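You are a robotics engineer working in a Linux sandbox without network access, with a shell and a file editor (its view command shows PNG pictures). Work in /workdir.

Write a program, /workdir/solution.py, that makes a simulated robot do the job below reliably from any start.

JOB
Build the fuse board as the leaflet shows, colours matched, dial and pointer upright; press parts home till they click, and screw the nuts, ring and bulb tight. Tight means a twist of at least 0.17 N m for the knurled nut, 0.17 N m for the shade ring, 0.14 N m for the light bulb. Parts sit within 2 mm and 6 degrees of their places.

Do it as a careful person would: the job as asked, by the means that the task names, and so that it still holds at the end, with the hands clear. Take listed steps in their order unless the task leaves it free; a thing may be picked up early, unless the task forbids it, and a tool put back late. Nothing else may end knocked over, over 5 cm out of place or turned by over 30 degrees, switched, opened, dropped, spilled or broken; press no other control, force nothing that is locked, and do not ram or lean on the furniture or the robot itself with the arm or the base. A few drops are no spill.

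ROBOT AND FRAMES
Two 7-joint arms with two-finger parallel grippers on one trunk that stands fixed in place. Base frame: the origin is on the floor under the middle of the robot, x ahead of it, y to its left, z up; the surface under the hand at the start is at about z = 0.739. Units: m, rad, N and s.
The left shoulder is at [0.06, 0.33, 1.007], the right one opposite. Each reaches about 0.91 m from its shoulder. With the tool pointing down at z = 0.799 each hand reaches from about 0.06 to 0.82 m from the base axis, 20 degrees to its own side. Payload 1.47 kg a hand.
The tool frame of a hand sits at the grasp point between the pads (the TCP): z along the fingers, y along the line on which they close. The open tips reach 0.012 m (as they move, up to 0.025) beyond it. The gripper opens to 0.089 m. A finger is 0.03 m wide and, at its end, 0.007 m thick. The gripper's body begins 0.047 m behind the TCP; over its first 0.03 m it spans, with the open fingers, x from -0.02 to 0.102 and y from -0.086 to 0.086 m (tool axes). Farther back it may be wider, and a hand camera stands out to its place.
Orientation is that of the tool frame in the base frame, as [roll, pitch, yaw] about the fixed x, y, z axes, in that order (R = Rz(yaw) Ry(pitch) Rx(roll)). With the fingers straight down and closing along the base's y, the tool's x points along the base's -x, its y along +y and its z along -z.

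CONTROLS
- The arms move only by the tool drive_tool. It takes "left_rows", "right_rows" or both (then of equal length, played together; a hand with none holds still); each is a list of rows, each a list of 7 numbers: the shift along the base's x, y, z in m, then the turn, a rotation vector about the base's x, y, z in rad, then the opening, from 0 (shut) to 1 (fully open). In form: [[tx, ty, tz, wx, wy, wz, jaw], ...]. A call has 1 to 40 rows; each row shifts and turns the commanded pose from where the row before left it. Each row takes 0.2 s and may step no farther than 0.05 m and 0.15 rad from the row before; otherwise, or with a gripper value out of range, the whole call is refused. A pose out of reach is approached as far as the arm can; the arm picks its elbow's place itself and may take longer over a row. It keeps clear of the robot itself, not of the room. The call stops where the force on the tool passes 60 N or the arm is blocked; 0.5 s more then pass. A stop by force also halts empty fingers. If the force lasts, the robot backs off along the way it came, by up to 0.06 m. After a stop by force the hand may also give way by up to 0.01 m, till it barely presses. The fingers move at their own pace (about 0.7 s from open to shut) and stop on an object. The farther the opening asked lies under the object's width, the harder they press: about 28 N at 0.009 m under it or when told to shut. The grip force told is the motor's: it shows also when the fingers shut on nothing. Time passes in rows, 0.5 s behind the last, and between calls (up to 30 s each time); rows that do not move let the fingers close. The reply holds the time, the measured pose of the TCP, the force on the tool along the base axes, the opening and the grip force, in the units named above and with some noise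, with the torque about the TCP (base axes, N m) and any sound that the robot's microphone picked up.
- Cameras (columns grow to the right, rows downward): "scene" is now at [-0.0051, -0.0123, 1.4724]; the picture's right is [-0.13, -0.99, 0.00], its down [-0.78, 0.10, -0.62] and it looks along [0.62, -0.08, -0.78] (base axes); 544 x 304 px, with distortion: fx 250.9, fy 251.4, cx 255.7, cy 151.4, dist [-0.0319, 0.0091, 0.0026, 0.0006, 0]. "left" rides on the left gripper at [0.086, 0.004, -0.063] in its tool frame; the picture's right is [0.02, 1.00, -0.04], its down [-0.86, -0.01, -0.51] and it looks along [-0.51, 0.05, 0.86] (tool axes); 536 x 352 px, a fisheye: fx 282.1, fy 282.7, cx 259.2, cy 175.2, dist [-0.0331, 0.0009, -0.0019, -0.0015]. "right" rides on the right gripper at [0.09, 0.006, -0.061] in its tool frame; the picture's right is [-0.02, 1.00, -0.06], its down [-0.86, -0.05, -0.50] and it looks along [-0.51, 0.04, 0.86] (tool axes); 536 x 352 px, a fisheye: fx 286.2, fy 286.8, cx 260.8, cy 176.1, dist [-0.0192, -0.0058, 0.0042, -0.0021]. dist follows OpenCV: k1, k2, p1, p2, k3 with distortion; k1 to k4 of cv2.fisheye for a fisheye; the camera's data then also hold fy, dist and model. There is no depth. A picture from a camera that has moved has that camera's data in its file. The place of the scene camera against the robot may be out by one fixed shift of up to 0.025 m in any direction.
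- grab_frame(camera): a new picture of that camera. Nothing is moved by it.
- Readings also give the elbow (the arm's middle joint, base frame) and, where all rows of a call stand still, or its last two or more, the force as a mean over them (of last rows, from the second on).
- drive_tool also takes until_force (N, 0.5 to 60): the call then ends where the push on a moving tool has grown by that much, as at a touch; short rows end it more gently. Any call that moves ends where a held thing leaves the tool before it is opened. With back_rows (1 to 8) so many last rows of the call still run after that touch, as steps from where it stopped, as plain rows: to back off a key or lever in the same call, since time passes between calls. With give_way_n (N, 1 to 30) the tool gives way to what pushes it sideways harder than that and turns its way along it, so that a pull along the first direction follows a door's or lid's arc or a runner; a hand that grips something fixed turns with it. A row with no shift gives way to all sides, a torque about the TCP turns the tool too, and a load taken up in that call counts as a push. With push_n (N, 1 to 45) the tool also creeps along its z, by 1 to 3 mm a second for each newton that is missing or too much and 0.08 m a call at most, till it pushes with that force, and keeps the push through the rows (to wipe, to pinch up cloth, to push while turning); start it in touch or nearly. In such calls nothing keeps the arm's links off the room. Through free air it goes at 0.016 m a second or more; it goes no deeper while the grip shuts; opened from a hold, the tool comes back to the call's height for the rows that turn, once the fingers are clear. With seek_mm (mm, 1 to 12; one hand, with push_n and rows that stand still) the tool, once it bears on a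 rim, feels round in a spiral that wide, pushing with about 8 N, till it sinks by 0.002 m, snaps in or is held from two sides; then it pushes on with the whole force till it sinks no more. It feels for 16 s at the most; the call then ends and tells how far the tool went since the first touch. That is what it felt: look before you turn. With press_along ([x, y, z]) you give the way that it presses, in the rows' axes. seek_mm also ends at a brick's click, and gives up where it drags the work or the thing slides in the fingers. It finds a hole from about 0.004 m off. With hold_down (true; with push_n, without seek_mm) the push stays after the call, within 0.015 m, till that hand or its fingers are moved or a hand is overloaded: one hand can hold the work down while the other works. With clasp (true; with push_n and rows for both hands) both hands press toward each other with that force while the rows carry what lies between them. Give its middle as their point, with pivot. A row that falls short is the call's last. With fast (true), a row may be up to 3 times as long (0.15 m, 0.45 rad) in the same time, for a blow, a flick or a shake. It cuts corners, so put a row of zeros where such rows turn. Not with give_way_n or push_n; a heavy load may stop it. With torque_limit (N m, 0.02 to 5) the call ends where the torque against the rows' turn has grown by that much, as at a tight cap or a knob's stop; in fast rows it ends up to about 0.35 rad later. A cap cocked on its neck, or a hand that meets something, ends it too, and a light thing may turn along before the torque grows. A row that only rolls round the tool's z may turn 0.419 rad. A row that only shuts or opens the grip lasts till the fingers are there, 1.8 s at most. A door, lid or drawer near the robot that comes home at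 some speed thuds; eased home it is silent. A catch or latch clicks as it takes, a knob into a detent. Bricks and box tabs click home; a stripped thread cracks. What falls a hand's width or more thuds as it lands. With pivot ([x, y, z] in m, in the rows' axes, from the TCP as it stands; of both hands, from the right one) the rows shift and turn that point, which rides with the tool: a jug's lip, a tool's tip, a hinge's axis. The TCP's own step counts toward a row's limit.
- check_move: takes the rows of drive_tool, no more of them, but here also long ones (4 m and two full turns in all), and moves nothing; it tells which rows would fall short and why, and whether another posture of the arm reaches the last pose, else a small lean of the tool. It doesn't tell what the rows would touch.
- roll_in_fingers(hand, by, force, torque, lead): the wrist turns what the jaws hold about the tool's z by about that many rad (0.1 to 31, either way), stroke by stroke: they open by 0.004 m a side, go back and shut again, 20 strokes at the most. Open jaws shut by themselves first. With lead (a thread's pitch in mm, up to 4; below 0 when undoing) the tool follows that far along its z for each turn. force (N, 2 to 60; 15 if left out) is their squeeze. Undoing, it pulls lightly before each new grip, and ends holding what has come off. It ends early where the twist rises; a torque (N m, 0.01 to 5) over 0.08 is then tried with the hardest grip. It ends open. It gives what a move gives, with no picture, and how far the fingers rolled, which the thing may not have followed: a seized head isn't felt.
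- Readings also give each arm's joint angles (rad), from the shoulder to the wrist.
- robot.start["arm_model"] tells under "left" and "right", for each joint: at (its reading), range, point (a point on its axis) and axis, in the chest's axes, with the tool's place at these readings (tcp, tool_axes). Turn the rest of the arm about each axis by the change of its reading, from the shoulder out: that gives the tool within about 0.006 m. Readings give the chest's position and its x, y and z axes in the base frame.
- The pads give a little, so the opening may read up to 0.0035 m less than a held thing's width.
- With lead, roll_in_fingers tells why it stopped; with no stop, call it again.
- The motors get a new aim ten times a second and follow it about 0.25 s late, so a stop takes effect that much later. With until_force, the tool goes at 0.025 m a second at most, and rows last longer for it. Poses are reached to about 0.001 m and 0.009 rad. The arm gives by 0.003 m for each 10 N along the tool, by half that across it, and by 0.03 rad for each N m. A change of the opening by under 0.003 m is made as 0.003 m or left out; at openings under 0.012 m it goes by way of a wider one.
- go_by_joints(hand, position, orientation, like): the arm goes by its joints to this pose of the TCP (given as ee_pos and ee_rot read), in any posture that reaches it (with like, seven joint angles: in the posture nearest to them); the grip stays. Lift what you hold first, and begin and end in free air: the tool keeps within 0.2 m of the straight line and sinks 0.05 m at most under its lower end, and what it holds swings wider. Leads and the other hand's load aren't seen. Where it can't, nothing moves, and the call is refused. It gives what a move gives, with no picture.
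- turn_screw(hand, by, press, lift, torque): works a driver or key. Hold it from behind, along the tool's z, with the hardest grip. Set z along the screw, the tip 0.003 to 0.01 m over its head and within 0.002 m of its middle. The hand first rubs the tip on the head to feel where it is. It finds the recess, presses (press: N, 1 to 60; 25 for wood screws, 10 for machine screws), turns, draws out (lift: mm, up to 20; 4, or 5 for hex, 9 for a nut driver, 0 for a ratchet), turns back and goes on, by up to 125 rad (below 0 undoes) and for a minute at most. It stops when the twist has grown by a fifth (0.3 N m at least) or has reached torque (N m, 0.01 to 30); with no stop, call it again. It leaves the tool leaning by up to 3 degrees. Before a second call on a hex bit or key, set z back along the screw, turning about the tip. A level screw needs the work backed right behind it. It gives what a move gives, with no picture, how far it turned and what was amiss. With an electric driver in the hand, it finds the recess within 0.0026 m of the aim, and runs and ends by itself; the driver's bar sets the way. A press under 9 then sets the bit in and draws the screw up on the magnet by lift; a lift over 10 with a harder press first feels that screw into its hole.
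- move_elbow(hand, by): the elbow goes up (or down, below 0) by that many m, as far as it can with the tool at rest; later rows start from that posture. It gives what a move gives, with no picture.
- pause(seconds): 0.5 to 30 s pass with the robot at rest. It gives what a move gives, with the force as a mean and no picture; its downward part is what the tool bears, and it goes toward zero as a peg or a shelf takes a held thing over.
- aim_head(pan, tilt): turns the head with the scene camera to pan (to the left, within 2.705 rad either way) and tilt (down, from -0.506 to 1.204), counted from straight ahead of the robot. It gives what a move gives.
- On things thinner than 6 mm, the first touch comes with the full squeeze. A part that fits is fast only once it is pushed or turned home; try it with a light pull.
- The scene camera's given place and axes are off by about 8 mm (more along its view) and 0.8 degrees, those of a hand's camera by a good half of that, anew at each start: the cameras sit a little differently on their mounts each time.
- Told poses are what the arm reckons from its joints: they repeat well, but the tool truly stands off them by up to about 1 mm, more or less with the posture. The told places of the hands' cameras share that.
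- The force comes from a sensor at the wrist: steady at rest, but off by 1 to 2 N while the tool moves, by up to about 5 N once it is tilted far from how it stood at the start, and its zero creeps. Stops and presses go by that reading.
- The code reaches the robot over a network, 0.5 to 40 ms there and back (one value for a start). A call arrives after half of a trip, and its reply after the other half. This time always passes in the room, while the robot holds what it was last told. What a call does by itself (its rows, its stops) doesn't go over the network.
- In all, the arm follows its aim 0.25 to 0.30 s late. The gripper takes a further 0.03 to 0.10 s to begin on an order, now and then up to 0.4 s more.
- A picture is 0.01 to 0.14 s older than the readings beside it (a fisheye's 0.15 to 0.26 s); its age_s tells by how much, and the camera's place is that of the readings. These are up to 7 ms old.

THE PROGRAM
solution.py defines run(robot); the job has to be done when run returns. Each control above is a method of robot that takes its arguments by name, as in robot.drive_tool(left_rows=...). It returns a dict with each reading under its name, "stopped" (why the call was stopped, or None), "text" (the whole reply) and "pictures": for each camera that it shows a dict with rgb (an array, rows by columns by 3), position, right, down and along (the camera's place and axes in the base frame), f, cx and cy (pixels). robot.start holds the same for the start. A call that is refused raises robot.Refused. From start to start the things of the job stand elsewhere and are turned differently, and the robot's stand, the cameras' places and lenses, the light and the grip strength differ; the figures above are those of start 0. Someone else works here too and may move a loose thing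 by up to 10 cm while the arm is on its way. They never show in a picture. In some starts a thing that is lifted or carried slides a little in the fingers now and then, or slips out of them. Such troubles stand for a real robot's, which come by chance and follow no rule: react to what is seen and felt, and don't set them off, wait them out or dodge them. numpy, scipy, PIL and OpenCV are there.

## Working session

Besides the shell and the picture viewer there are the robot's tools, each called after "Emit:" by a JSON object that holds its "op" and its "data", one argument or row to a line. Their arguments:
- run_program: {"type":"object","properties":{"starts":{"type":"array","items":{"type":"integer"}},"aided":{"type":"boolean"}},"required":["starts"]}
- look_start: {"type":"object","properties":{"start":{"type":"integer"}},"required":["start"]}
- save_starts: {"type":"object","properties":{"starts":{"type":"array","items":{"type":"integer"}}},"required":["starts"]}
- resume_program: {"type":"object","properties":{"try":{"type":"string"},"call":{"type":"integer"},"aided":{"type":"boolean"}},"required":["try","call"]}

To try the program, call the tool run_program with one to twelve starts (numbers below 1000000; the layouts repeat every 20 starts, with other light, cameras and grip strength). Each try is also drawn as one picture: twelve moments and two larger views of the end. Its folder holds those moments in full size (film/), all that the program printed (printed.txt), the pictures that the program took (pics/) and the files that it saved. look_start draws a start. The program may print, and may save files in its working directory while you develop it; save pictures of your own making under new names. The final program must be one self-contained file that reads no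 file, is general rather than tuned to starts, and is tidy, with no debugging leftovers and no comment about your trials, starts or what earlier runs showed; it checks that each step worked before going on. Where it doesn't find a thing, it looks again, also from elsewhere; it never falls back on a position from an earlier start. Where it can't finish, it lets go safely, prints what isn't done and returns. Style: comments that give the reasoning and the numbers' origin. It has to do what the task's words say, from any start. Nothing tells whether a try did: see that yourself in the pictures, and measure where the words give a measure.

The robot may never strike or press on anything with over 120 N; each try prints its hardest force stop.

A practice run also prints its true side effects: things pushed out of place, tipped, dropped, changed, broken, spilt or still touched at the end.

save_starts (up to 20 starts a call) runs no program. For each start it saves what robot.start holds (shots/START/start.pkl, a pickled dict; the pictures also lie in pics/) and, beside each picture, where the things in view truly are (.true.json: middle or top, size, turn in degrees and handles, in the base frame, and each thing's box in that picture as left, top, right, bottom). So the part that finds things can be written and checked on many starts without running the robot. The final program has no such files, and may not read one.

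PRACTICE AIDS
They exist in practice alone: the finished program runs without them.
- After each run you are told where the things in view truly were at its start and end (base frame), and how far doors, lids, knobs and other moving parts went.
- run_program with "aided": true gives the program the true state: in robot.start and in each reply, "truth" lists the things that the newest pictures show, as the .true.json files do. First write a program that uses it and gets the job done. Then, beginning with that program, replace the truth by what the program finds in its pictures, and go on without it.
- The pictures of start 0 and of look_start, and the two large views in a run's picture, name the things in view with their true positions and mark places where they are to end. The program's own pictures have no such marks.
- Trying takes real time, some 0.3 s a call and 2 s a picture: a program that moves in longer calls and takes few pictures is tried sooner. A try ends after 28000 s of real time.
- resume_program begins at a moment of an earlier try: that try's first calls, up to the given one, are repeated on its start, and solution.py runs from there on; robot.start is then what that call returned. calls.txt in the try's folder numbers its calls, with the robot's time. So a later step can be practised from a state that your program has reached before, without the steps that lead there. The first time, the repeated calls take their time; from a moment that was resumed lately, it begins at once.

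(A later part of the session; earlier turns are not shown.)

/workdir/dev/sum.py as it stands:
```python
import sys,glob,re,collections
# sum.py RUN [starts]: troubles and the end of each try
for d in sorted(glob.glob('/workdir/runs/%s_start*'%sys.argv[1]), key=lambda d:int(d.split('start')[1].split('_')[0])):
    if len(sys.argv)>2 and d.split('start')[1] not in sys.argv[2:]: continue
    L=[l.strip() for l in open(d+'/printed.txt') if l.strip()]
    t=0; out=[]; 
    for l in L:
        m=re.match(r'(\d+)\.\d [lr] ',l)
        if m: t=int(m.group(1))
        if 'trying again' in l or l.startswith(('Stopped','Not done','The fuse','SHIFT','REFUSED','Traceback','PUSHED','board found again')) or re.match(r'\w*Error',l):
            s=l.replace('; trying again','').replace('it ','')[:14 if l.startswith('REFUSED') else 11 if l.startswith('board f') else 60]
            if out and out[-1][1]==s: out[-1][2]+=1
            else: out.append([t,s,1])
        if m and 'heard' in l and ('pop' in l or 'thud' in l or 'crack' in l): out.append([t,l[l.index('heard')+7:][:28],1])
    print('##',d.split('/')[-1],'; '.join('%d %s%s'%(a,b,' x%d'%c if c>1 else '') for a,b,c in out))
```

Emit:
{"op": "run_program", "data": {
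  "starts": [21,22,23,24,26,27,28,30,31,32],
  "aided": true
}}

```text
start 21: the program ran to its end; ended at 1935 s after 1420 calls; force stops 0; side effects: none; picture: runs/030_start21/film.png
truly, at the start (base frame, m): fuse board middle [0.624, 0.03, 0.772], turned -79.0 degrees; neutral block middle [0.388, -0.012, 0.746], turned 41.0 degrees; brass link middle [0.445, -0.11, 0.743], turned -175.0 degrees; yellow-marked fuse base middle [0.579, 0.359, 0.751], turned 0.0 degrees; yellow-marked fuse carrier middle [0.507, -0.351, 0.75], turned -119.0 degrees; pilot lamp middle [0.762, 0.25, 0.751], turned -44.0 degrees; red-marked fuse base middle [0.357, 0.338, 0.751], turned 130.0 degrees; red-marked fuse carrier middle [0.797, 0.344, 0.75], turned -107.0 degrees; pilot lamp middle [0.477, 0.356, 0.751], turned -19.0 degrees; blue-marked fuse base middle [0.751, 0.418, 0.751], turned 72.0 degrees; blue-marked fuse carrier middle [0.852, -0.44, 0.75], turned -98.0 degrees; pilot lamp middle [0.522, 0.247, 0.751], turned 92.0 degrees; voltmeter middle [0.656, 0.262, 0.754], turned -103.0 degrees; selector knob middle [0.569, -0.272, 0.748], turned -113.0 degrees; cable bush middle [0.705, -0.269, 0.748], turned 26.0 degrees; cable bush middle [0.37, -0.316, 0.748], turned 128.0 degrees
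truly, at the end (base frame, m): fuse board middle [0.607, -0.046, 0.772], turned -87.0 degrees; neutral block middle [0.569, -0.169, 0.786], turned 93.0 degrees; brass link middle [0.568, -0.17, 0.801], turned 93.0 degrees; yellow-marked fuse base middle [0.586, 0.008, 0.791], turned -87.0 degrees; yellow-marked fuse carrier middle [0.586, 0.008, 0.81], turned 93.0 degrees; pilot lamp middle [0.673, 0.013, 0.776], turned -55.0 degrees; red-marked fuse base middle [0.589, -0.047, 0.791], turned 93.0 degrees; red-marked fuse carrier middle [0.589, -0.047, 0.81], turned 93.0 degrees; pilot lamp middle [0.676, -0.043, 0.776], turned -95.0 degrees; blue-marked fuse base middle [0.592, -0.103, 0.791], turned -87.0 degrees; blue-marked fuse carrier middle [0.592, -0.103, 0.81], turned 93.0 degrees; pilot lamp middle [0.679, -0.098, 0.776], turned -144.0 degrees; voltmeter middle [0.657, 0.076, 0.774], turned -88.0 degrees; selector knob middle [0.562, 0.071, 0.789], turned -87.0 degrees; cable bush middle [0.519, -0.022, 0.776], turned -30.0 degrees; cable bush middle [0.522, -0.079, 0.776], turned -123.0 degrees

start 22: the program ran to its end; ended at 3068 s after 2085 calls; force stops 0; side effects: none; picture: runs/030_start22/film.png
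truly, at the start (base frame, m): fuse board middle [0.629, 0.057, 0.773], turned -71.0 degrees; neutral block middle [0.457, -0.052, 0.747], turned 114.0 degrees; brass link middle [0.543, -0.188, 0.744], turned 124.0 degrees; red-marked fuse base middle [0.784, 0.225, 0.752], turned 0.0 degrees; red-marked fuse carrier middle [0.87, -0.226, 0.751], turned -93.0 degrees; pilot lamp middle [0.463, 0.3, 0.752], turned -7.0 degrees; blue-marked fuse base middle [0.705, 0.406, 0.752], turned -136.0 degrees; blue-marked fuse carrier middle [0.858, 0.414, 0.751], turned -69.0 degrees; pilot lamp middle [0.675, 0.545, 0.752], turned -48.0 degrees; yellow-marked fuse base middle [0.604, 0.336, 0.752], turned 89.0 degrees; yellow-marked fuse carrier middle [0.66, -0.206, 0.751], turned 32.0 degrees; pilot lamp middle [0.573, 0.538, 0.752], turned -176.0 degrees; voltmeter middle [0.418, 0.128, 0.755], turned 117.0 degrees; selector knob middle [0.48, -0.428, 0.749], turned -119.0 degrees; cable bush middle [0.862, -0.299, 0.749], turned 149.0 degrees; cable bush middle [0.69, -0.139, 0.749], turned -80.0 degrees
truly, at the end (base frame, m): fuse board middle [0.588, 0.034, 0.773], turned -78.0 degrees; neutral block middle [0.569, -0.093, 0.788], turned 102.0 degrees; brass link middle [0.57, -0.093, 0.803], turned 102.0 degrees; red-marked fuse base middle [0.558, 0.084, 0.793], turned -78.0 degrees; red-marked fuse carrier middle [0.558, 0.084, 0.811], turned 102.0 degrees; pilot lamp middle [0.643, 0.103, 0.777], turned -140.0 degrees; blue-marked fuse base middle [0.57, 0.03, 0.793], turned -78.0 degrees; blue-marked fuse carrier middle [0.57, 0.03, 0.811], turned 102.0 degrees; pilot lamp middle [0.655, 0.049, 0.777], turned 152.0 degrees; yellow-marked fuse base middle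 [0.582, -0.024, 0.793], turned -78.0 degrees; yellow-marked fuse carrier middle [0.582, -0.024, 0.811], turned -78.0 degrees; pilot lamp middle [0.666, -0.005, 0.777], turned -50.0 degrees; voltmeter middle [0.617, 0.162, 0.775], turned -82.0 degrees; selector knob middle [0.524, 0.142, 0.79], turned -77.0 degrees; cable bush middle [0.509, -0.012, 0.777], turned 124.0 degrees; cable bush middle [0.497, 0.044, 0.777], turned -175.0 degrees

start 23: the program ran to its end; ended at 2113 s after 1428 calls; force stops 0; side effects: none; picture: runs/030_start23/film.png
truly, at the start (base frame, m): fuse board middle [0.587, 0.082, 0.77], turned -100.0 degrees; neutral block middle [0.657, 0.308, 0.744], turned 121.0 degrees; brass link middle [0.38, -0.071, 0.741], turned 94.0 degrees; red-marked fuse base middle [0.375, 0.3, 0.749], turned 85.0 degrees; red-marked fuse carrier middle [0.548, 0.38, 0.748], turned 160.0 degrees; pilot lamp middle [0.361, 0.369, 0.749], turned -113.0 degrees; blue-marked fuse base middle [0.746, 0.298, 0.749], turned -166.0 degrees; blue-marked fuse carrier middle [0.708, 0.469, 0.748], turned -50.0 degrees; pilot lamp middle [0.595, 0.548, 0.749], turned -92.0 degrees; yellow-marked fuse base middle [0.456, -0.162, 0.749], turned 45.0 degrees; yellow-marked fuse carrier middle [0.258, 0.288, 0.748], turned -160.0 degrees; pilot lamp middle [0.456, 0.434, 0.749], turned -15.0 degrees; voltmeter middle [0.569, -0.162, 0.752], turned 113.0 degrees; selector knob middle [0.571, -0.385, 0.746], turned 61.0 degrees; cable bush middle [0.672, -0.158, 0.745], turned 74.0 degrees; cable bush middle [0.756, -0.172, 0.745], turned 18.0 degrees
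truly, at the end (base frame, m): fuse board middle [0.586, 0.082, 0.77], turned -100.0 degrees; neutral block middle [0.52, -0.032, 0.785], turned 80.0 degrees; brass link middle [0.52, -0.032, 0.801], turned 80.0 degrees; red-marked fuse base middle [0.578, 0.142, 0.79], turned 80.0 degrees; red-marked fuse carrier middle [0.578, 0.142, 0.81], turned 80.0 degrees; pilot lamp middle [0.666, 0.126, 0.775], turned 47.0 degrees; blue-marked fuse base middle [0.568, 0.086, 0.79], turned -100.0 degrees; blue-marked fuse carrier middle [0.568, 0.086, 0.81], turned 80.0 degrees; pilot lamp middle [0.656, 0.07, 0.775], turned -92.0 degrees; yellow-marked fuse base middle [0.558, 0.029, 0.79], turned 80.0 degrees; yellow-marked fuse carrier middle [0.558, 0.029, 0.81], turned -100.0 degrees; pilot lamp middle [0.646, 0.014, 0.775], turned -79.0 degrees; voltmeter middle [0.664, 0.193, 0.773], turned -100.0 degrees; selector knob middle [0.568, 0.21, 0.788], turned -100.0 degrees; cable bush middle [0.493, 0.069, 0.775], turned 155.0 degrees; cable bush middle [0.503, 0.127, 0.775], turned -24.0 degrees

start 24: the program ran to its end; ended at 2187 s after 1418 calls; force stops 0; side effects: none; picture: runs/030_start24/film.png
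truly, at the start (base frame, m): fuse board middle [0.612, -0.021, 0.785], turned -79.0 degrees; neutral block middle [0.609, -0.24, 0.759], turned 79.0 degrees; brass link middle [0.683, 0.267, 0.756], turned 68.0 degrees; blue-marked fuse base middle [0.482, 0.362, 0.764], turned -168.0 degrees; blue-marked fuse carrier middle [0.506, 0.213, 0.763], turned 39.0 degrees; pilot lamp middle [0.811, 0.231, 0.764], turned 48.0 degrees; yellow-marked fuse base middle [0.408, -0.469, 0.764], turned -160.0 degrees; yellow-marked fuse carrier middle [0.595, -0.453, 0.763], turned 71.0 degrees; pilot lamp middle [0.758, 0.007, 0.764], turned -52.0 degrees; red-marked fuse base middle [0.752, 0.398, 0.764], turned 86.0 degrees; red-marked fuse carrier middle [0.41, 0.256, 0.763], turned 23.0 degrees; pilot lamp middle [0.654, 0.331, 0.764], turned 11.0 degrees; voltmeter middle [0.389, -0.141, 0.767], turned -142.0 degrees; selector knob middle [0.347, 0.083, 0.761], turned -12.0 degrees; cable bush middle [0.815, -0.466, 0.761], turned 21.0 degrees; cable bush middle [0.739, -0.287, 0.761], turned -126.0 degrees
truly, at the end (base frame, m): fuse board middle [0.611, -0.021, 0.785], turned -79.0 degrees; neutral block middle [0.592, -0.15, 0.8], turned 102.0 degrees; brass link middle [0.592, -0.15, 0.815], turned 102.0 degrees; blue-marked fuse base middle [0.582, 0.03, 0.805], turned 101.0 degrees; blue-marked fuse carrier middle [0.582, 0.03, 0.824], turned -78.0 degrees; pilot lamp middle [0.668, 0.048, 0.789], turned -124.0 degrees; yellow-marked fuse base middle [0.593, -0.025, 0.805], turned -78.0 degrees; yellow-marked fuse carrier middle [0.593, -0.025, 0.824], turned -78.0 degrees; pilot lamp middle [0.68, -0.007, 0.789], turned -150.0 degrees; red-marked fuse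 base middle [0.605, -0.08, 0.805], turned 101.0 degrees; red-marked fuse carrier middle [0.604, -0.08, 0.825], turned -78.0 degrees; pilot lamp middle [0.691, -0.062, 0.789], turned -116.0 degrees; voltmeter middle [0.643, 0.108, 0.787], turned -79.0 degrees; selector knob middle [0.548, 0.089, 0.802], turned -79.0 degrees; cable bush middle [0.531, -0.067, 0.789], turned 51.0 degrees; cable bush middle [0.52, -0.011, 0.789], turned -149.0 degrees

start 26: the program ran to its end; ended at 2218 s after 1504 calls; force stops 0; side effects: none; picture: runs/030_start26/film.png
truly, at the start (base frame, m): fuse board middle [0.669, 0.057, 0.777], turned -77.0 degrees; neutral block middle [0.571, 0.408, 0.753], turned 45.0 degrees; brass link middle [0.642, -0.15, 0.75], turned 120.0 degrees; yellow-marked fuse base middle [0.619, 0.283, 0.757], turned 46.0 degrees; yellow-marked fuse carrier middle [0.506, 0.095, 0.756], turned 12.0 degrees; pilot lamp middle [0.828, -0.024, 0.757], turned -91.0 degrees; red-marked fuse base middle [0.664, 0.534, 0.757], turned -1.0 degrees; red-marked fuse carrier middle [0.44, 0.23, 0.756], turned -54.0 degrees; pilot lamp middle [0.461, 0.174, 0.757], turned 88.0 degrees; blue-marked fuse base middle [0.415, -0.066, 0.757], turned -30.0 degrees; blue-marked fuse carrier middle [0.734, 0.342, 0.756], turned -118.0 degrees; pilot lamp middle [0.483, 0.406, 0.757], turned 18.0 degrees; voltmeter middle [0.804, 0.405, 0.76], turned 176.0 degrees; selector knob middle [0.723, -0.364, 0.755], turned 54.0 degrees; cable bush middle [0.749, -0.179, 0.754], turned -122.0 degrees; cable bush middle [0.509, -0.324, 0.754], turned -122.0 degrees
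truly, at the end (base frame, m): fuse board middle [0.654, 0.066, 0.777], turned -78.0 degrees; neutral block middle [0.638, -0.054, 0.791], turned 102.0 degrees; brass link middle [0.637, -0.053, 0.805], turned 102.0 degrees; yellow-marked fuse base middle [0.626, 0.113, 0.795], turned 102.0 degrees; yellow-marked fuse carrier middle [0.626, 0.113, 0.813], turned -78.0 degrees; pilot lamp middle [0.706, 0.13, 0.781], turned -159.0 degrees; red-marked fuse base middle [0.637, 0.062, 0.795], turned 102.0 degrees; red-marked fuse carrier middle [0.637, 0.062, 0.813], turned 102.0 degrees; pilot lamp middle [0.717, 0.079, 0.781], turned -166.0 degrees; blue-marked fuse base middle [0.648, 0.011, 0.795], turned -78.0 degrees; blue-marked fuse carrier middle [0.648, 0.011, 0.814], turned 102.0 degrees; pilot lamp middle [0.728, 0.028, 0.781], turned 135.0 degrees; voltmeter middle [0.682, 0.186, 0.779], turned -82.0 degrees; selector knob middle [0.594, 0.168, 0.793], turned -78.0 degrees; cable bush middle [0.58, 0.023, 0.781], turned -46.0 degrees; cable bush middle [0.569, 0.075, 0.781], turned -116.0 degrees

start 27: the program ran to its end; ended at 2030 s after 1338 calls; force stops 0; side effects: none; picture: runs/030_start27/film.png
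truly, at the start (base frame, m): fuse board middle [0.625, -0.024, 0.782], turned -96.0 degrees; neutral block middle [0.417, 0.04, 0.754], turned -178.0 degrees; brass link middle [0.694, -0.266, 0.751], turned -118.0 degrees; yellow-marked fuse base middle [0.404, -0.327, 0.76], turned 61.0 degrees; yellow-marked fuse carrier middle [0.462, 0.416, 0.759], turned -106.0 degrees; pilot lamp middle [0.66, 0.344, 0.76], turned -97.0 degrees; blue-marked fuse base middle [0.403, 0.275, 0.76], turned 93.0 degrees; blue-marked fuse carrier middle [0.749, 0.297, 0.759], turned -46.0 degrees; pilot lamp middle [0.602, 0.456, 0.76], turned -66.0 degrees; red-marked fuse base middle [0.565, 0.268, 0.76], turned -99.0 degrees; red-marked fuse carrier middle [0.771, 0.42, 0.759], turned -137.0 degrees; pilot lamp middle [0.727, 0.227, 0.76], turned -160.0 degrees; voltmeter middle [0.578, 0.205, 0.763], turned -87.0 degrees; selector knob middle [0.787, -0.432, 0.756], turned 27.0 degrees; cable bush middle [0.923, -0.318, 0.756], turned -119.0 degrees; cable bush middle [0.601, -0.276, 0.756], turned -21.0 degrees
truly, at the end (base frame, m): fuse board middle [0.624, -0.024, 0.782], turned -97.0 degrees; neutral block middle [0.562, -0.147, 0.797], turned 84.0 degrees; brass link middle [0.562, -0.147, 0.814], turned -96.0 degrees; yellow-marked fuse base middle [0.612, 0.037, 0.803], turned -97.0 degrees; yellow-marked fuse carrier middle [0.612, 0.037, 0.823], turned 83.0 degrees; pilot lamp middle [0.704, 0.027, 0.787], turned 39.0 degrees; blue-marked fuse base middle [0.605, -0.022, 0.803], turned 83.0 degrees; blue-marked fuse carrier middle [0.605, -0.022, 0.823], turned 84.0 degrees; pilot lamp middle [0.697, -0.032, 0.787], turned 94.0 degrees; red-marked fuse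 base middle [0.598, -0.081, 0.803], turned 83.0 degrees; red-marked fuse carrier middle [0.598, -0.081, 0.823], turned -96.0 degrees; pilot lamp middle [0.69, -0.091, 0.787], turned 178.0 degrees; voltmeter middle [0.698, 0.096, 0.784], turned -97.0 degrees; selector knob middle [0.597, 0.107, 0.8], turned -97.0 degrees; cable bush middle [0.535, 0.017, 0.786], turned -162.0 degrees; cable bush middle [0.528, -0.043, 0.786], turned 116.0 degrees

start 28: the program ran to its end; ended at 2347 s after 1590 calls; force stops 0; side effects: none; picture: runs/030_start28/film.png
truly, at the start (base frame, m): fuse board middle [0.594, 0.262, 0.766], turned -88.0 degrees; neutral block middle [0.348, -0.007, 0.74], turned -87.0 degrees; brass link middle [0.344, 0.155, 0.737], turned -57.0 degrees; red-marked fuse base middle [0.546, 0.663, 0.745], turned -112.0 degrees; red-marked fuse carrier middle [0.827, -0.027, 0.744], turned 110.0 degrees; pilot lamp middle [0.751, 0.374, 0.745], turned 152.0 degrees; blue-marked fuse base middle [0.618, 0.514, 0.745], turned -67.0 degrees; blue-marked fuse carrier middle [0.834, 0.565, 0.744], turned -39.0 degrees; pilot lamp middle [0.476, 0.498, 0.745], turned -8.0 degrees; yellow-marked fuse base middle [0.417, 0.404, 0.745], turned 168.0 degrees; yellow-marked fuse carrier middle [0.755, 0.297, 0.744], turned -1.0 degrees; pilot lamp middle [0.483, 0.604, 0.745], turned -56.0 degrees; voltmeter middle [0.585, -0.221, 0.748], turned 65.0 degrees; selector knob middle [0.803, 0.669, 0.742], turned 1.0 degrees; cable bush middle [0.566, 0.031, 0.742], turned -169.0 degrees; cable bush middle [0.495, -0.217, 0.742], turned -51.0 degrees
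truly, at the end (base frame, m): fuse board middle [0.593, 0.262, 0.766], turned -88.0 degrees; neutral block middle [0.554, 0.139, 0.78], turned -88.0 degrees; brass link middle [0.553, 0.139, 0.796], turned -88.0 degrees; red-marked fuse base middle [0.573, 0.317, 0.785], turned 92.0 degrees; red-marked fuse carrier middle [0.573, 0.317, 0.804], turned 92.0 degrees; pilot lamp middle [0.66, 0.32, 0.77], turned 35.0 degrees; blue-marked fuse base middle [0.575, 0.261, 0.785], turned -89.0 degrees; blue-marked fuse carrier middle [0.575, 0.261, 0.805], turned 92.0 degrees; pilot lamp middle [0.662, 0.264, 0.77], turned -140.0 degrees; yellow-marked fuse base middle [0.577, 0.205, 0.785], turned 92.0 degrees; yellow-marked fuse carrier middle [0.577, 0.205, 0.805], turned 92.0 degrees; pilot lamp middle [0.664, 0.208, 0.77], turned -45.0 degrees; voltmeter middle [0.645, 0.383, 0.768], turned -90.0 degrees; selector knob middle [0.55, 0.38, 0.783], turned -89.0 degrees; cable bush middle [0.505, 0.287, 0.77], turned -165.0 degrees; cable bush middle [0.507, 0.23, 0.77], turned 104.0 degrees

start 30: the program ran to its end; ended at 2149 s after 1447 calls; force stops 0; side effects: none; picture: runs/030_start30/film.png
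truly, at the start (base frame, m): fuse board middle [0.609, 0.037, 0.77], turned -86.0 degrees; neutral block middle [0.399, 0.393, 0.746], turned -173.0 degrees; brass link middle [0.612, 0.362, 0.743], turned -44.0 degrees; red-marked fuse base middle [0.482, 0.356, 0.751], turned 85.0 degrees; red-marked fuse carrier middle [0.854, 0.363, 0.75], turned 71.0 degrees; pilot lamp middle [0.76, 0.221, 0.751], turned -7.0 degrees; blue-marked fuse base middle [0.814, -0.296, 0.751], turned -118.0 degrees; blue-marked fuse carrier middle [0.626, 0.446, 0.75], turned -39.0 degrees; pilot lamp middle [0.538, 0.246, 0.751], turned 68.0 degrees; yellow-marked fuse base middle [0.653, 0.289, 0.751], turned 151.0 degrees; yellow-marked fuse carrier middle [0.377, 0.018, 0.75], turned 166.0 degrees; pilot lamp middle [0.771, 0.325, 0.751], turned -140.0 degrees; voltmeter middle [0.349, -0.136, 0.753], turned 128.0 degrees; selector knob middle [0.553, -0.284, 0.748], turned 117.0 degrees; cable bush middle [0.746, 0.005, 0.748], turned 166.0 degrees; cable bush middle [0.308, -0.057, 0.748], turned -18.0 degrees
truly, at the end (base frame, m): fuse board middle [0.608, 0.036, 0.77], turned -86.0 degrees; neutral block middle [0.576, -0.077, 0.783], turned -85.0 degrees; brass link middle [0.576, -0.078, 0.797], turned -85.0 degrees; red-marked fuse base middle [0.587, 0.086, 0.788], turned -86.0 degrees; red-marked fuse carrier middle [0.587, 0.086, 0.805], turned -85.0 degrees; pilot lamp middle [0.667, 0.092, 0.774], turned -131.0 degrees; blue-marked fuse base middle [0.591, 0.035, 0.788], turned -86.0 degrees; blue-marked fuse carrier middle [0.591, 0.035, 0.805], turned 94.0 degrees; pilot lamp middle [0.671, 0.041, 0.774], turned 139.0 degrees; yellow-marked fuse base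 middle [0.595, -0.016, 0.788], turned 94.0 degrees; yellow-marked fuse carrier middle [0.595, -0.016, 0.805], turned -86.0 degrees; pilot lamp middle [0.674, -0.01, 0.774], turned -70.0 degrees; voltmeter middle [0.65, 0.149, 0.772], turned -88.0 degrees; selector knob middle [0.563, 0.143, 0.785], turned -86.0 degrees; cable bush middle [0.526, 0.056, 0.774], turned -169.0 degrees; cable bush middle [0.53, 0.005, 0.774], turned 12.0 degrees

start 31: the program ran to its end; ended at 2269 s after 1538 calls; force stops 0; side effects: none; picture: runs/030_start31/film.png
truly, at the start (base frame, m): fuse board middle [0.674, 0.067, 0.773], turned -90.0 degrees; neutral block middle [0.531, -0.199, 0.747], turned -161.0 degrees; brass link middle [0.683, -0.213, 0.744], turned 114.0 degrees; red-marked fuse base middle [0.477, 0.105, 0.752], turned -124.0 degrees; red-marked fuse carrier middle [0.519, -0.291, 0.751], turned -142.0 degrees; pilot lamp middle [0.738, 0.465, 0.752], turned 73.0 degrees; yellow-marked fuse base middle [0.458, 0.309, 0.752], turned -111.0 degrees; yellow-marked fuse carrier middle [0.803, 0.45, 0.751], turned 91.0 degrees; pilot lamp middle [0.602, 0.442, 0.752], turned 19.0 degrees; blue-marked fuse base middle [0.654, 0.346, 0.752], turned 136.0 degrees; blue-marked fuse carrier middle [0.386, -0.109, 0.751], turned -95.0 degrees; pilot lamp middle [0.586, 0.357, 0.752], turned 13.0 degrees; voltmeter middle [0.563, -0.382, 0.755], turned -80.0 degrees; selector knob middle [0.754, 0.303, 0.749], turned 1.0 degrees; cable bush middle [0.626, -0.351, 0.749], turned -111.0 degrees; cable bush middle [0.757, -0.392, 0.749], turned -108.0 degrees
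truly, at the end (base frame, m): fuse board middle [0.672, 0.067, 0.773], turned -90.0 degrees; neutral block middle [0.626, -0.055, 0.788], turned -91.0 degrees; brass link middle [0.626, -0.055, 0.803], turned 89.0 degrees; red-marked fuse base middle [0.654, 0.123, 0.793], turned 90.0 degrees; red-marked fuse carrier middle [0.654, 0.123, 0.812], turned -91.0 degrees; pilot lamp middle [0.742, 0.123, 0.777], turned -123.0 degrees; yellow-marked fuse base middle [0.654, 0.067, 0.793], turned -90.0 degrees; yellow-marked fuse carrier middle [0.654, 0.067, 0.812], turned -91.0 degrees; pilot lamp middle [0.741, 0.067, 0.777], turned 141.0 degrees; blue-marked fuse base middle [0.653, 0.011, 0.793], turned -91.0 degrees; blue-marked fuse carrier middle [0.653, 0.011, 0.812], turned 89.0 degrees; pilot lamp middle [0.741, 0.011, 0.777], turned 147.0 degrees; voltmeter middle [0.729, 0.187, 0.775], turned -91.0 degrees; selector knob middle [0.633, 0.188, 0.79], turned -91.0 degrees; cable bush middle [0.585, 0.096, 0.777], turned -84.0 degrees; cable bush middle [0.584, 0.039, 0.777], turned 0.0 degrees

start 32: the program ran to its end; ended at 1884 s after 1261 calls; force stops 0; side effects: none; picture: runs/030_start32/film.png
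truly, at the start (base frame, m): fuse board middle [0.505, 0.098, 0.763], turned 2.0 degrees; neutral block middle [0.462, 0.436, 0.739], turned 38.0 degrees; brass link middle [0.72, -0.027, 0.736], turned -84.0 degrees; red-marked fuse base middle [0.629, -0.088, 0.743], turned 121.0 degrees; red-marked fuse carrier middle [0.723, 0.527, 0.742], turned -68.0 degrees; pilot lamp middle [0.668, 0.353, 0.743], turned 140.0 degrees; yellow-marked fuse base middle [0.555, 0.263, 0.743], turned 92.0 degrees; yellow-marked fuse carrier middle [0.387, -0.3, 0.742], turned -158.0 degrees; pilot lamp middle [0.744, 0.096, 0.743], turned 94.0 degrees; blue-marked fuse base middle [0.571, 0.338, 0.743], turned -169.0 degrees; blue-marked fuse carrier middle [0.526, -0.214, 0.742], turned 106.0 degrees; pilot lamp middle [0.753, 0.397, 0.743], turned -154.0 degrees; voltmeter middle [0.69, 0.293, 0.746], turned -44.0 degrees; selector knob middle [0.444, -0.404, 0.741], turned -35.0 degrees; cable bush middle [0.64, 0.513, 0.74], turned -67.0 degrees; cable bush middle [0.544, -0.059, 0.74], turned -55.0 degrees
truly, at the end (base frame, m): fuse board middle [0.505, 0.098, 0.763], turned 3.0 degrees; neutral block middle [0.619, 0.062, 0.776], turned 3.0 degrees; brass link middle [0.62, 0.062, 0.791], turned 3.0 degrees; red-marked fuse base middle [0.454, 0.079, 0.781], turned 3.0 degrees; red-marked fuse carrier middle [0.454, 0.079, 0.799], turned 2.0 degrees; pilot lamp middle [0.45, 0.16, 0.767], turned -9.0 degrees; yellow-marked fuse base middle [0.506, 0.081, 0.781], turned -178.0 degrees; yellow-marked fuse carrier middle [0.506, 0.081, 0.799], turned -178.0 degrees; pilot lamp middle [0.502, 0.163, 0.767], turned 170.0 degrees; blue-marked fuse base middle [0.557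, 0.084, 0.781], turned -177.0 degrees; blue-marked fuse carrier middle [0.557, 0.084, 0.799], turned 2.0 degrees; pilot lamp middle [0.554, 0.165, 0.767], turned 16.0 degrees; voltmeter middle [0.391, 0.145, 0.765], turned 2.0 degrees; selector knob middle [0.395, 0.057, 0.779], turned 2.0 degrees; cable bush middle [0.535, 0.018, 0.767], turned 105.0 degrees; cable bush middle [0.482, 0.016, 0.767], turned -2.0 degrees
```

```bash
cd /workdir; python3 dev/sum.py 030
```

```text
## 030_start21 168 REFUSED left { x3; 178 pilot lamp: there is no clear way; 194 REFUSED left { x3; 205 pilot lamp: there is no clear way; 220 REFUSED left { x3; 230 pilot lamp: there is no clear way; 244 REFUSED left { x3; 254 pilot lamp: there is no clear way; 302 board found x3; 1348 knurled nut: slipped out of the fingers; 1360 knurled nut: no grip suited it x3; 1375 REFUSED left {; 1419 board found; 1451 knurled nut: is stuck, and the board would come up with it x5; 1569 board found; 1648 knurled nut: did not go in x3; 1779 knurled nut: the board is awkwardly placed and cannot be mov x2; 1819 board found; 1898 knurled nut: did not go in; 1927 knurled nut: the board has been moved; 1930 Stopped: the knurled nut could not be fitted.; 1932 Not done: knurled nut, knurled nut, lamp holder, shade ring,
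## 030_start22 520 voltmeter: has slid in the fingers; 899 fuse carrier: slipped out of the fingers; 920 pop; 922 fuse carrier: the grip is askew; 936 fuse carrier: the fingers met something x2; 995 board found; 1030 fuse carrier: the grip is askew x2; 1085 fuse carrier: something is in the way; 1388 knurled nut: was not where had been x4; 1489 board found; 1841 knurled nut: did not go in x4; 2096 board found; 2096 knurled nut: is nowhere to be seen; 2167 board found; 2216 knurled nut: slipped out of the fingers; 2255 knurled nut: the board has been moved; 2267 board found; 2551 lamp holder: has slid in the fingers; 2612 REFUSED left {; 2872 pop; 3060 light bulb: did not go home; 3062 Stopped: the light bulb could not be fitted.; 3065 Not done: light bulb
## 030_start23 175 pilot lamp: was not where had been; 702 fuse base: has slid in the fingers; 990 fuse carrier: has slid in the fingers; 2000 pop; 2109 The fuse board is built.
## 030_start24 315 pilot lamp: the fingers shut on nothing; 561 fuse base: has slid in the fingers; 793 fuse carrier: slipped out of the fingers; 964 fuse carrier: has slid in the fingers; 988 fuse carrier: slipped out of the fingers; 1068 REFUSED right ; 1108 fuse carrier: slipped out of the fingers; 1268 neutral block: has slid in the fingers; 2184 The fuse board is built.
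## 030_start26 340 SHIFT BOARD [-0.02  0.01] 0.0; 469 REFUSED right  x2; 484 selector knob: the way was cut short; 500 selector knob: is not held as planned; 515 REFUSED right  x2; 529 selector knob: the way was cut short; 544 REFUSED right  x2; 558 selector knob: the way was cut short; 615 board found; 705 REFUSED left {; 769 fuse base: has slid in the fingers; 1322 neutral block: has slid in the fingers; 2214 The fuse board is built.
## 030_start27 165 cable bush: the fingers shut on nothing; 331 REFUSED left {; 2025 The fuse board is built.
## 030_start28 233 pilot lamp: has slid in the fingers; 679 REFUSED left {; 689 fuse carrier: the way was cut short; 706 REFUSED left {; 718 fuse carrier: the way was cut short; 857 fuse carrier: slipped out of the fingers; 880 fuse carrier: the fingers shut on nothing; 1182 REFUSED left { x3; 1191 knurled nut: there is no clear way; 1208 REFUSED left { x3; 1217 knurled nut: there is no clear way; 1233 REFUSED left { x3; 1243 knurled nut: there is no clear way; 1258 REFUSED left { x3; 1268 knurled nut: there is no clear way; 1318 board found; 1566 knurled nut: slipped out of the fingers; 1594 knurled nut: the hand was held up; 1663 board found; 1663 knurled nut: was not where had been; 1737 board found; 1737 knurled nut: was not where had been; 1800 board found; 1800 knurled nut: is nowhere to be seen; 1863 board found x2; 1948 knurled nut: was not where had been; 2124 knurled nut: has left its seat; 2149 knurled nut: the fingers shut on nothing; 2160 knurled nut: no grip suited it; 2202 board found; 2226 knurled nut: no grip suited it x5; 2303 board found; 2329 knurled nut: no grip suited it x2; 2338 Stopped: the knurled nut could not be fitted.; 2343 Not done: knurled nut, lamp holder, shade ring, light bulb
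## 030_start30 498 voltmeter: has slid in the fingers; 574 fuse base: slipped out of the fingers; 672 fuse base: has slid in the fingers x2; 1492 knurled nut: has slid in the fingers; 2041 pop; 2140 light bulb: did not go home; 2142 Stopped: the light bulb could not be fitted.; 2145 Not done: light bulb
## 030_start31 182 pilot lamp: the fingers shut on nothing; 571 fuse base: has slid in the fingers; 643 fuse base: slipped out of the fingers; 740 fuse base: has slid in the fingers; 902 fuse carrier: has slid in the fingers; 919 thud stopped (left hand): th; 931 fuse carrier: slipped out of the fingers; 2160 pop; 2265 The fuse board is built.
## 030_start32 261 pilot lamp: the fingers shut on nothing; 1730 light bulb: has slid in the fingers; 1881 The fuse board is built.
```

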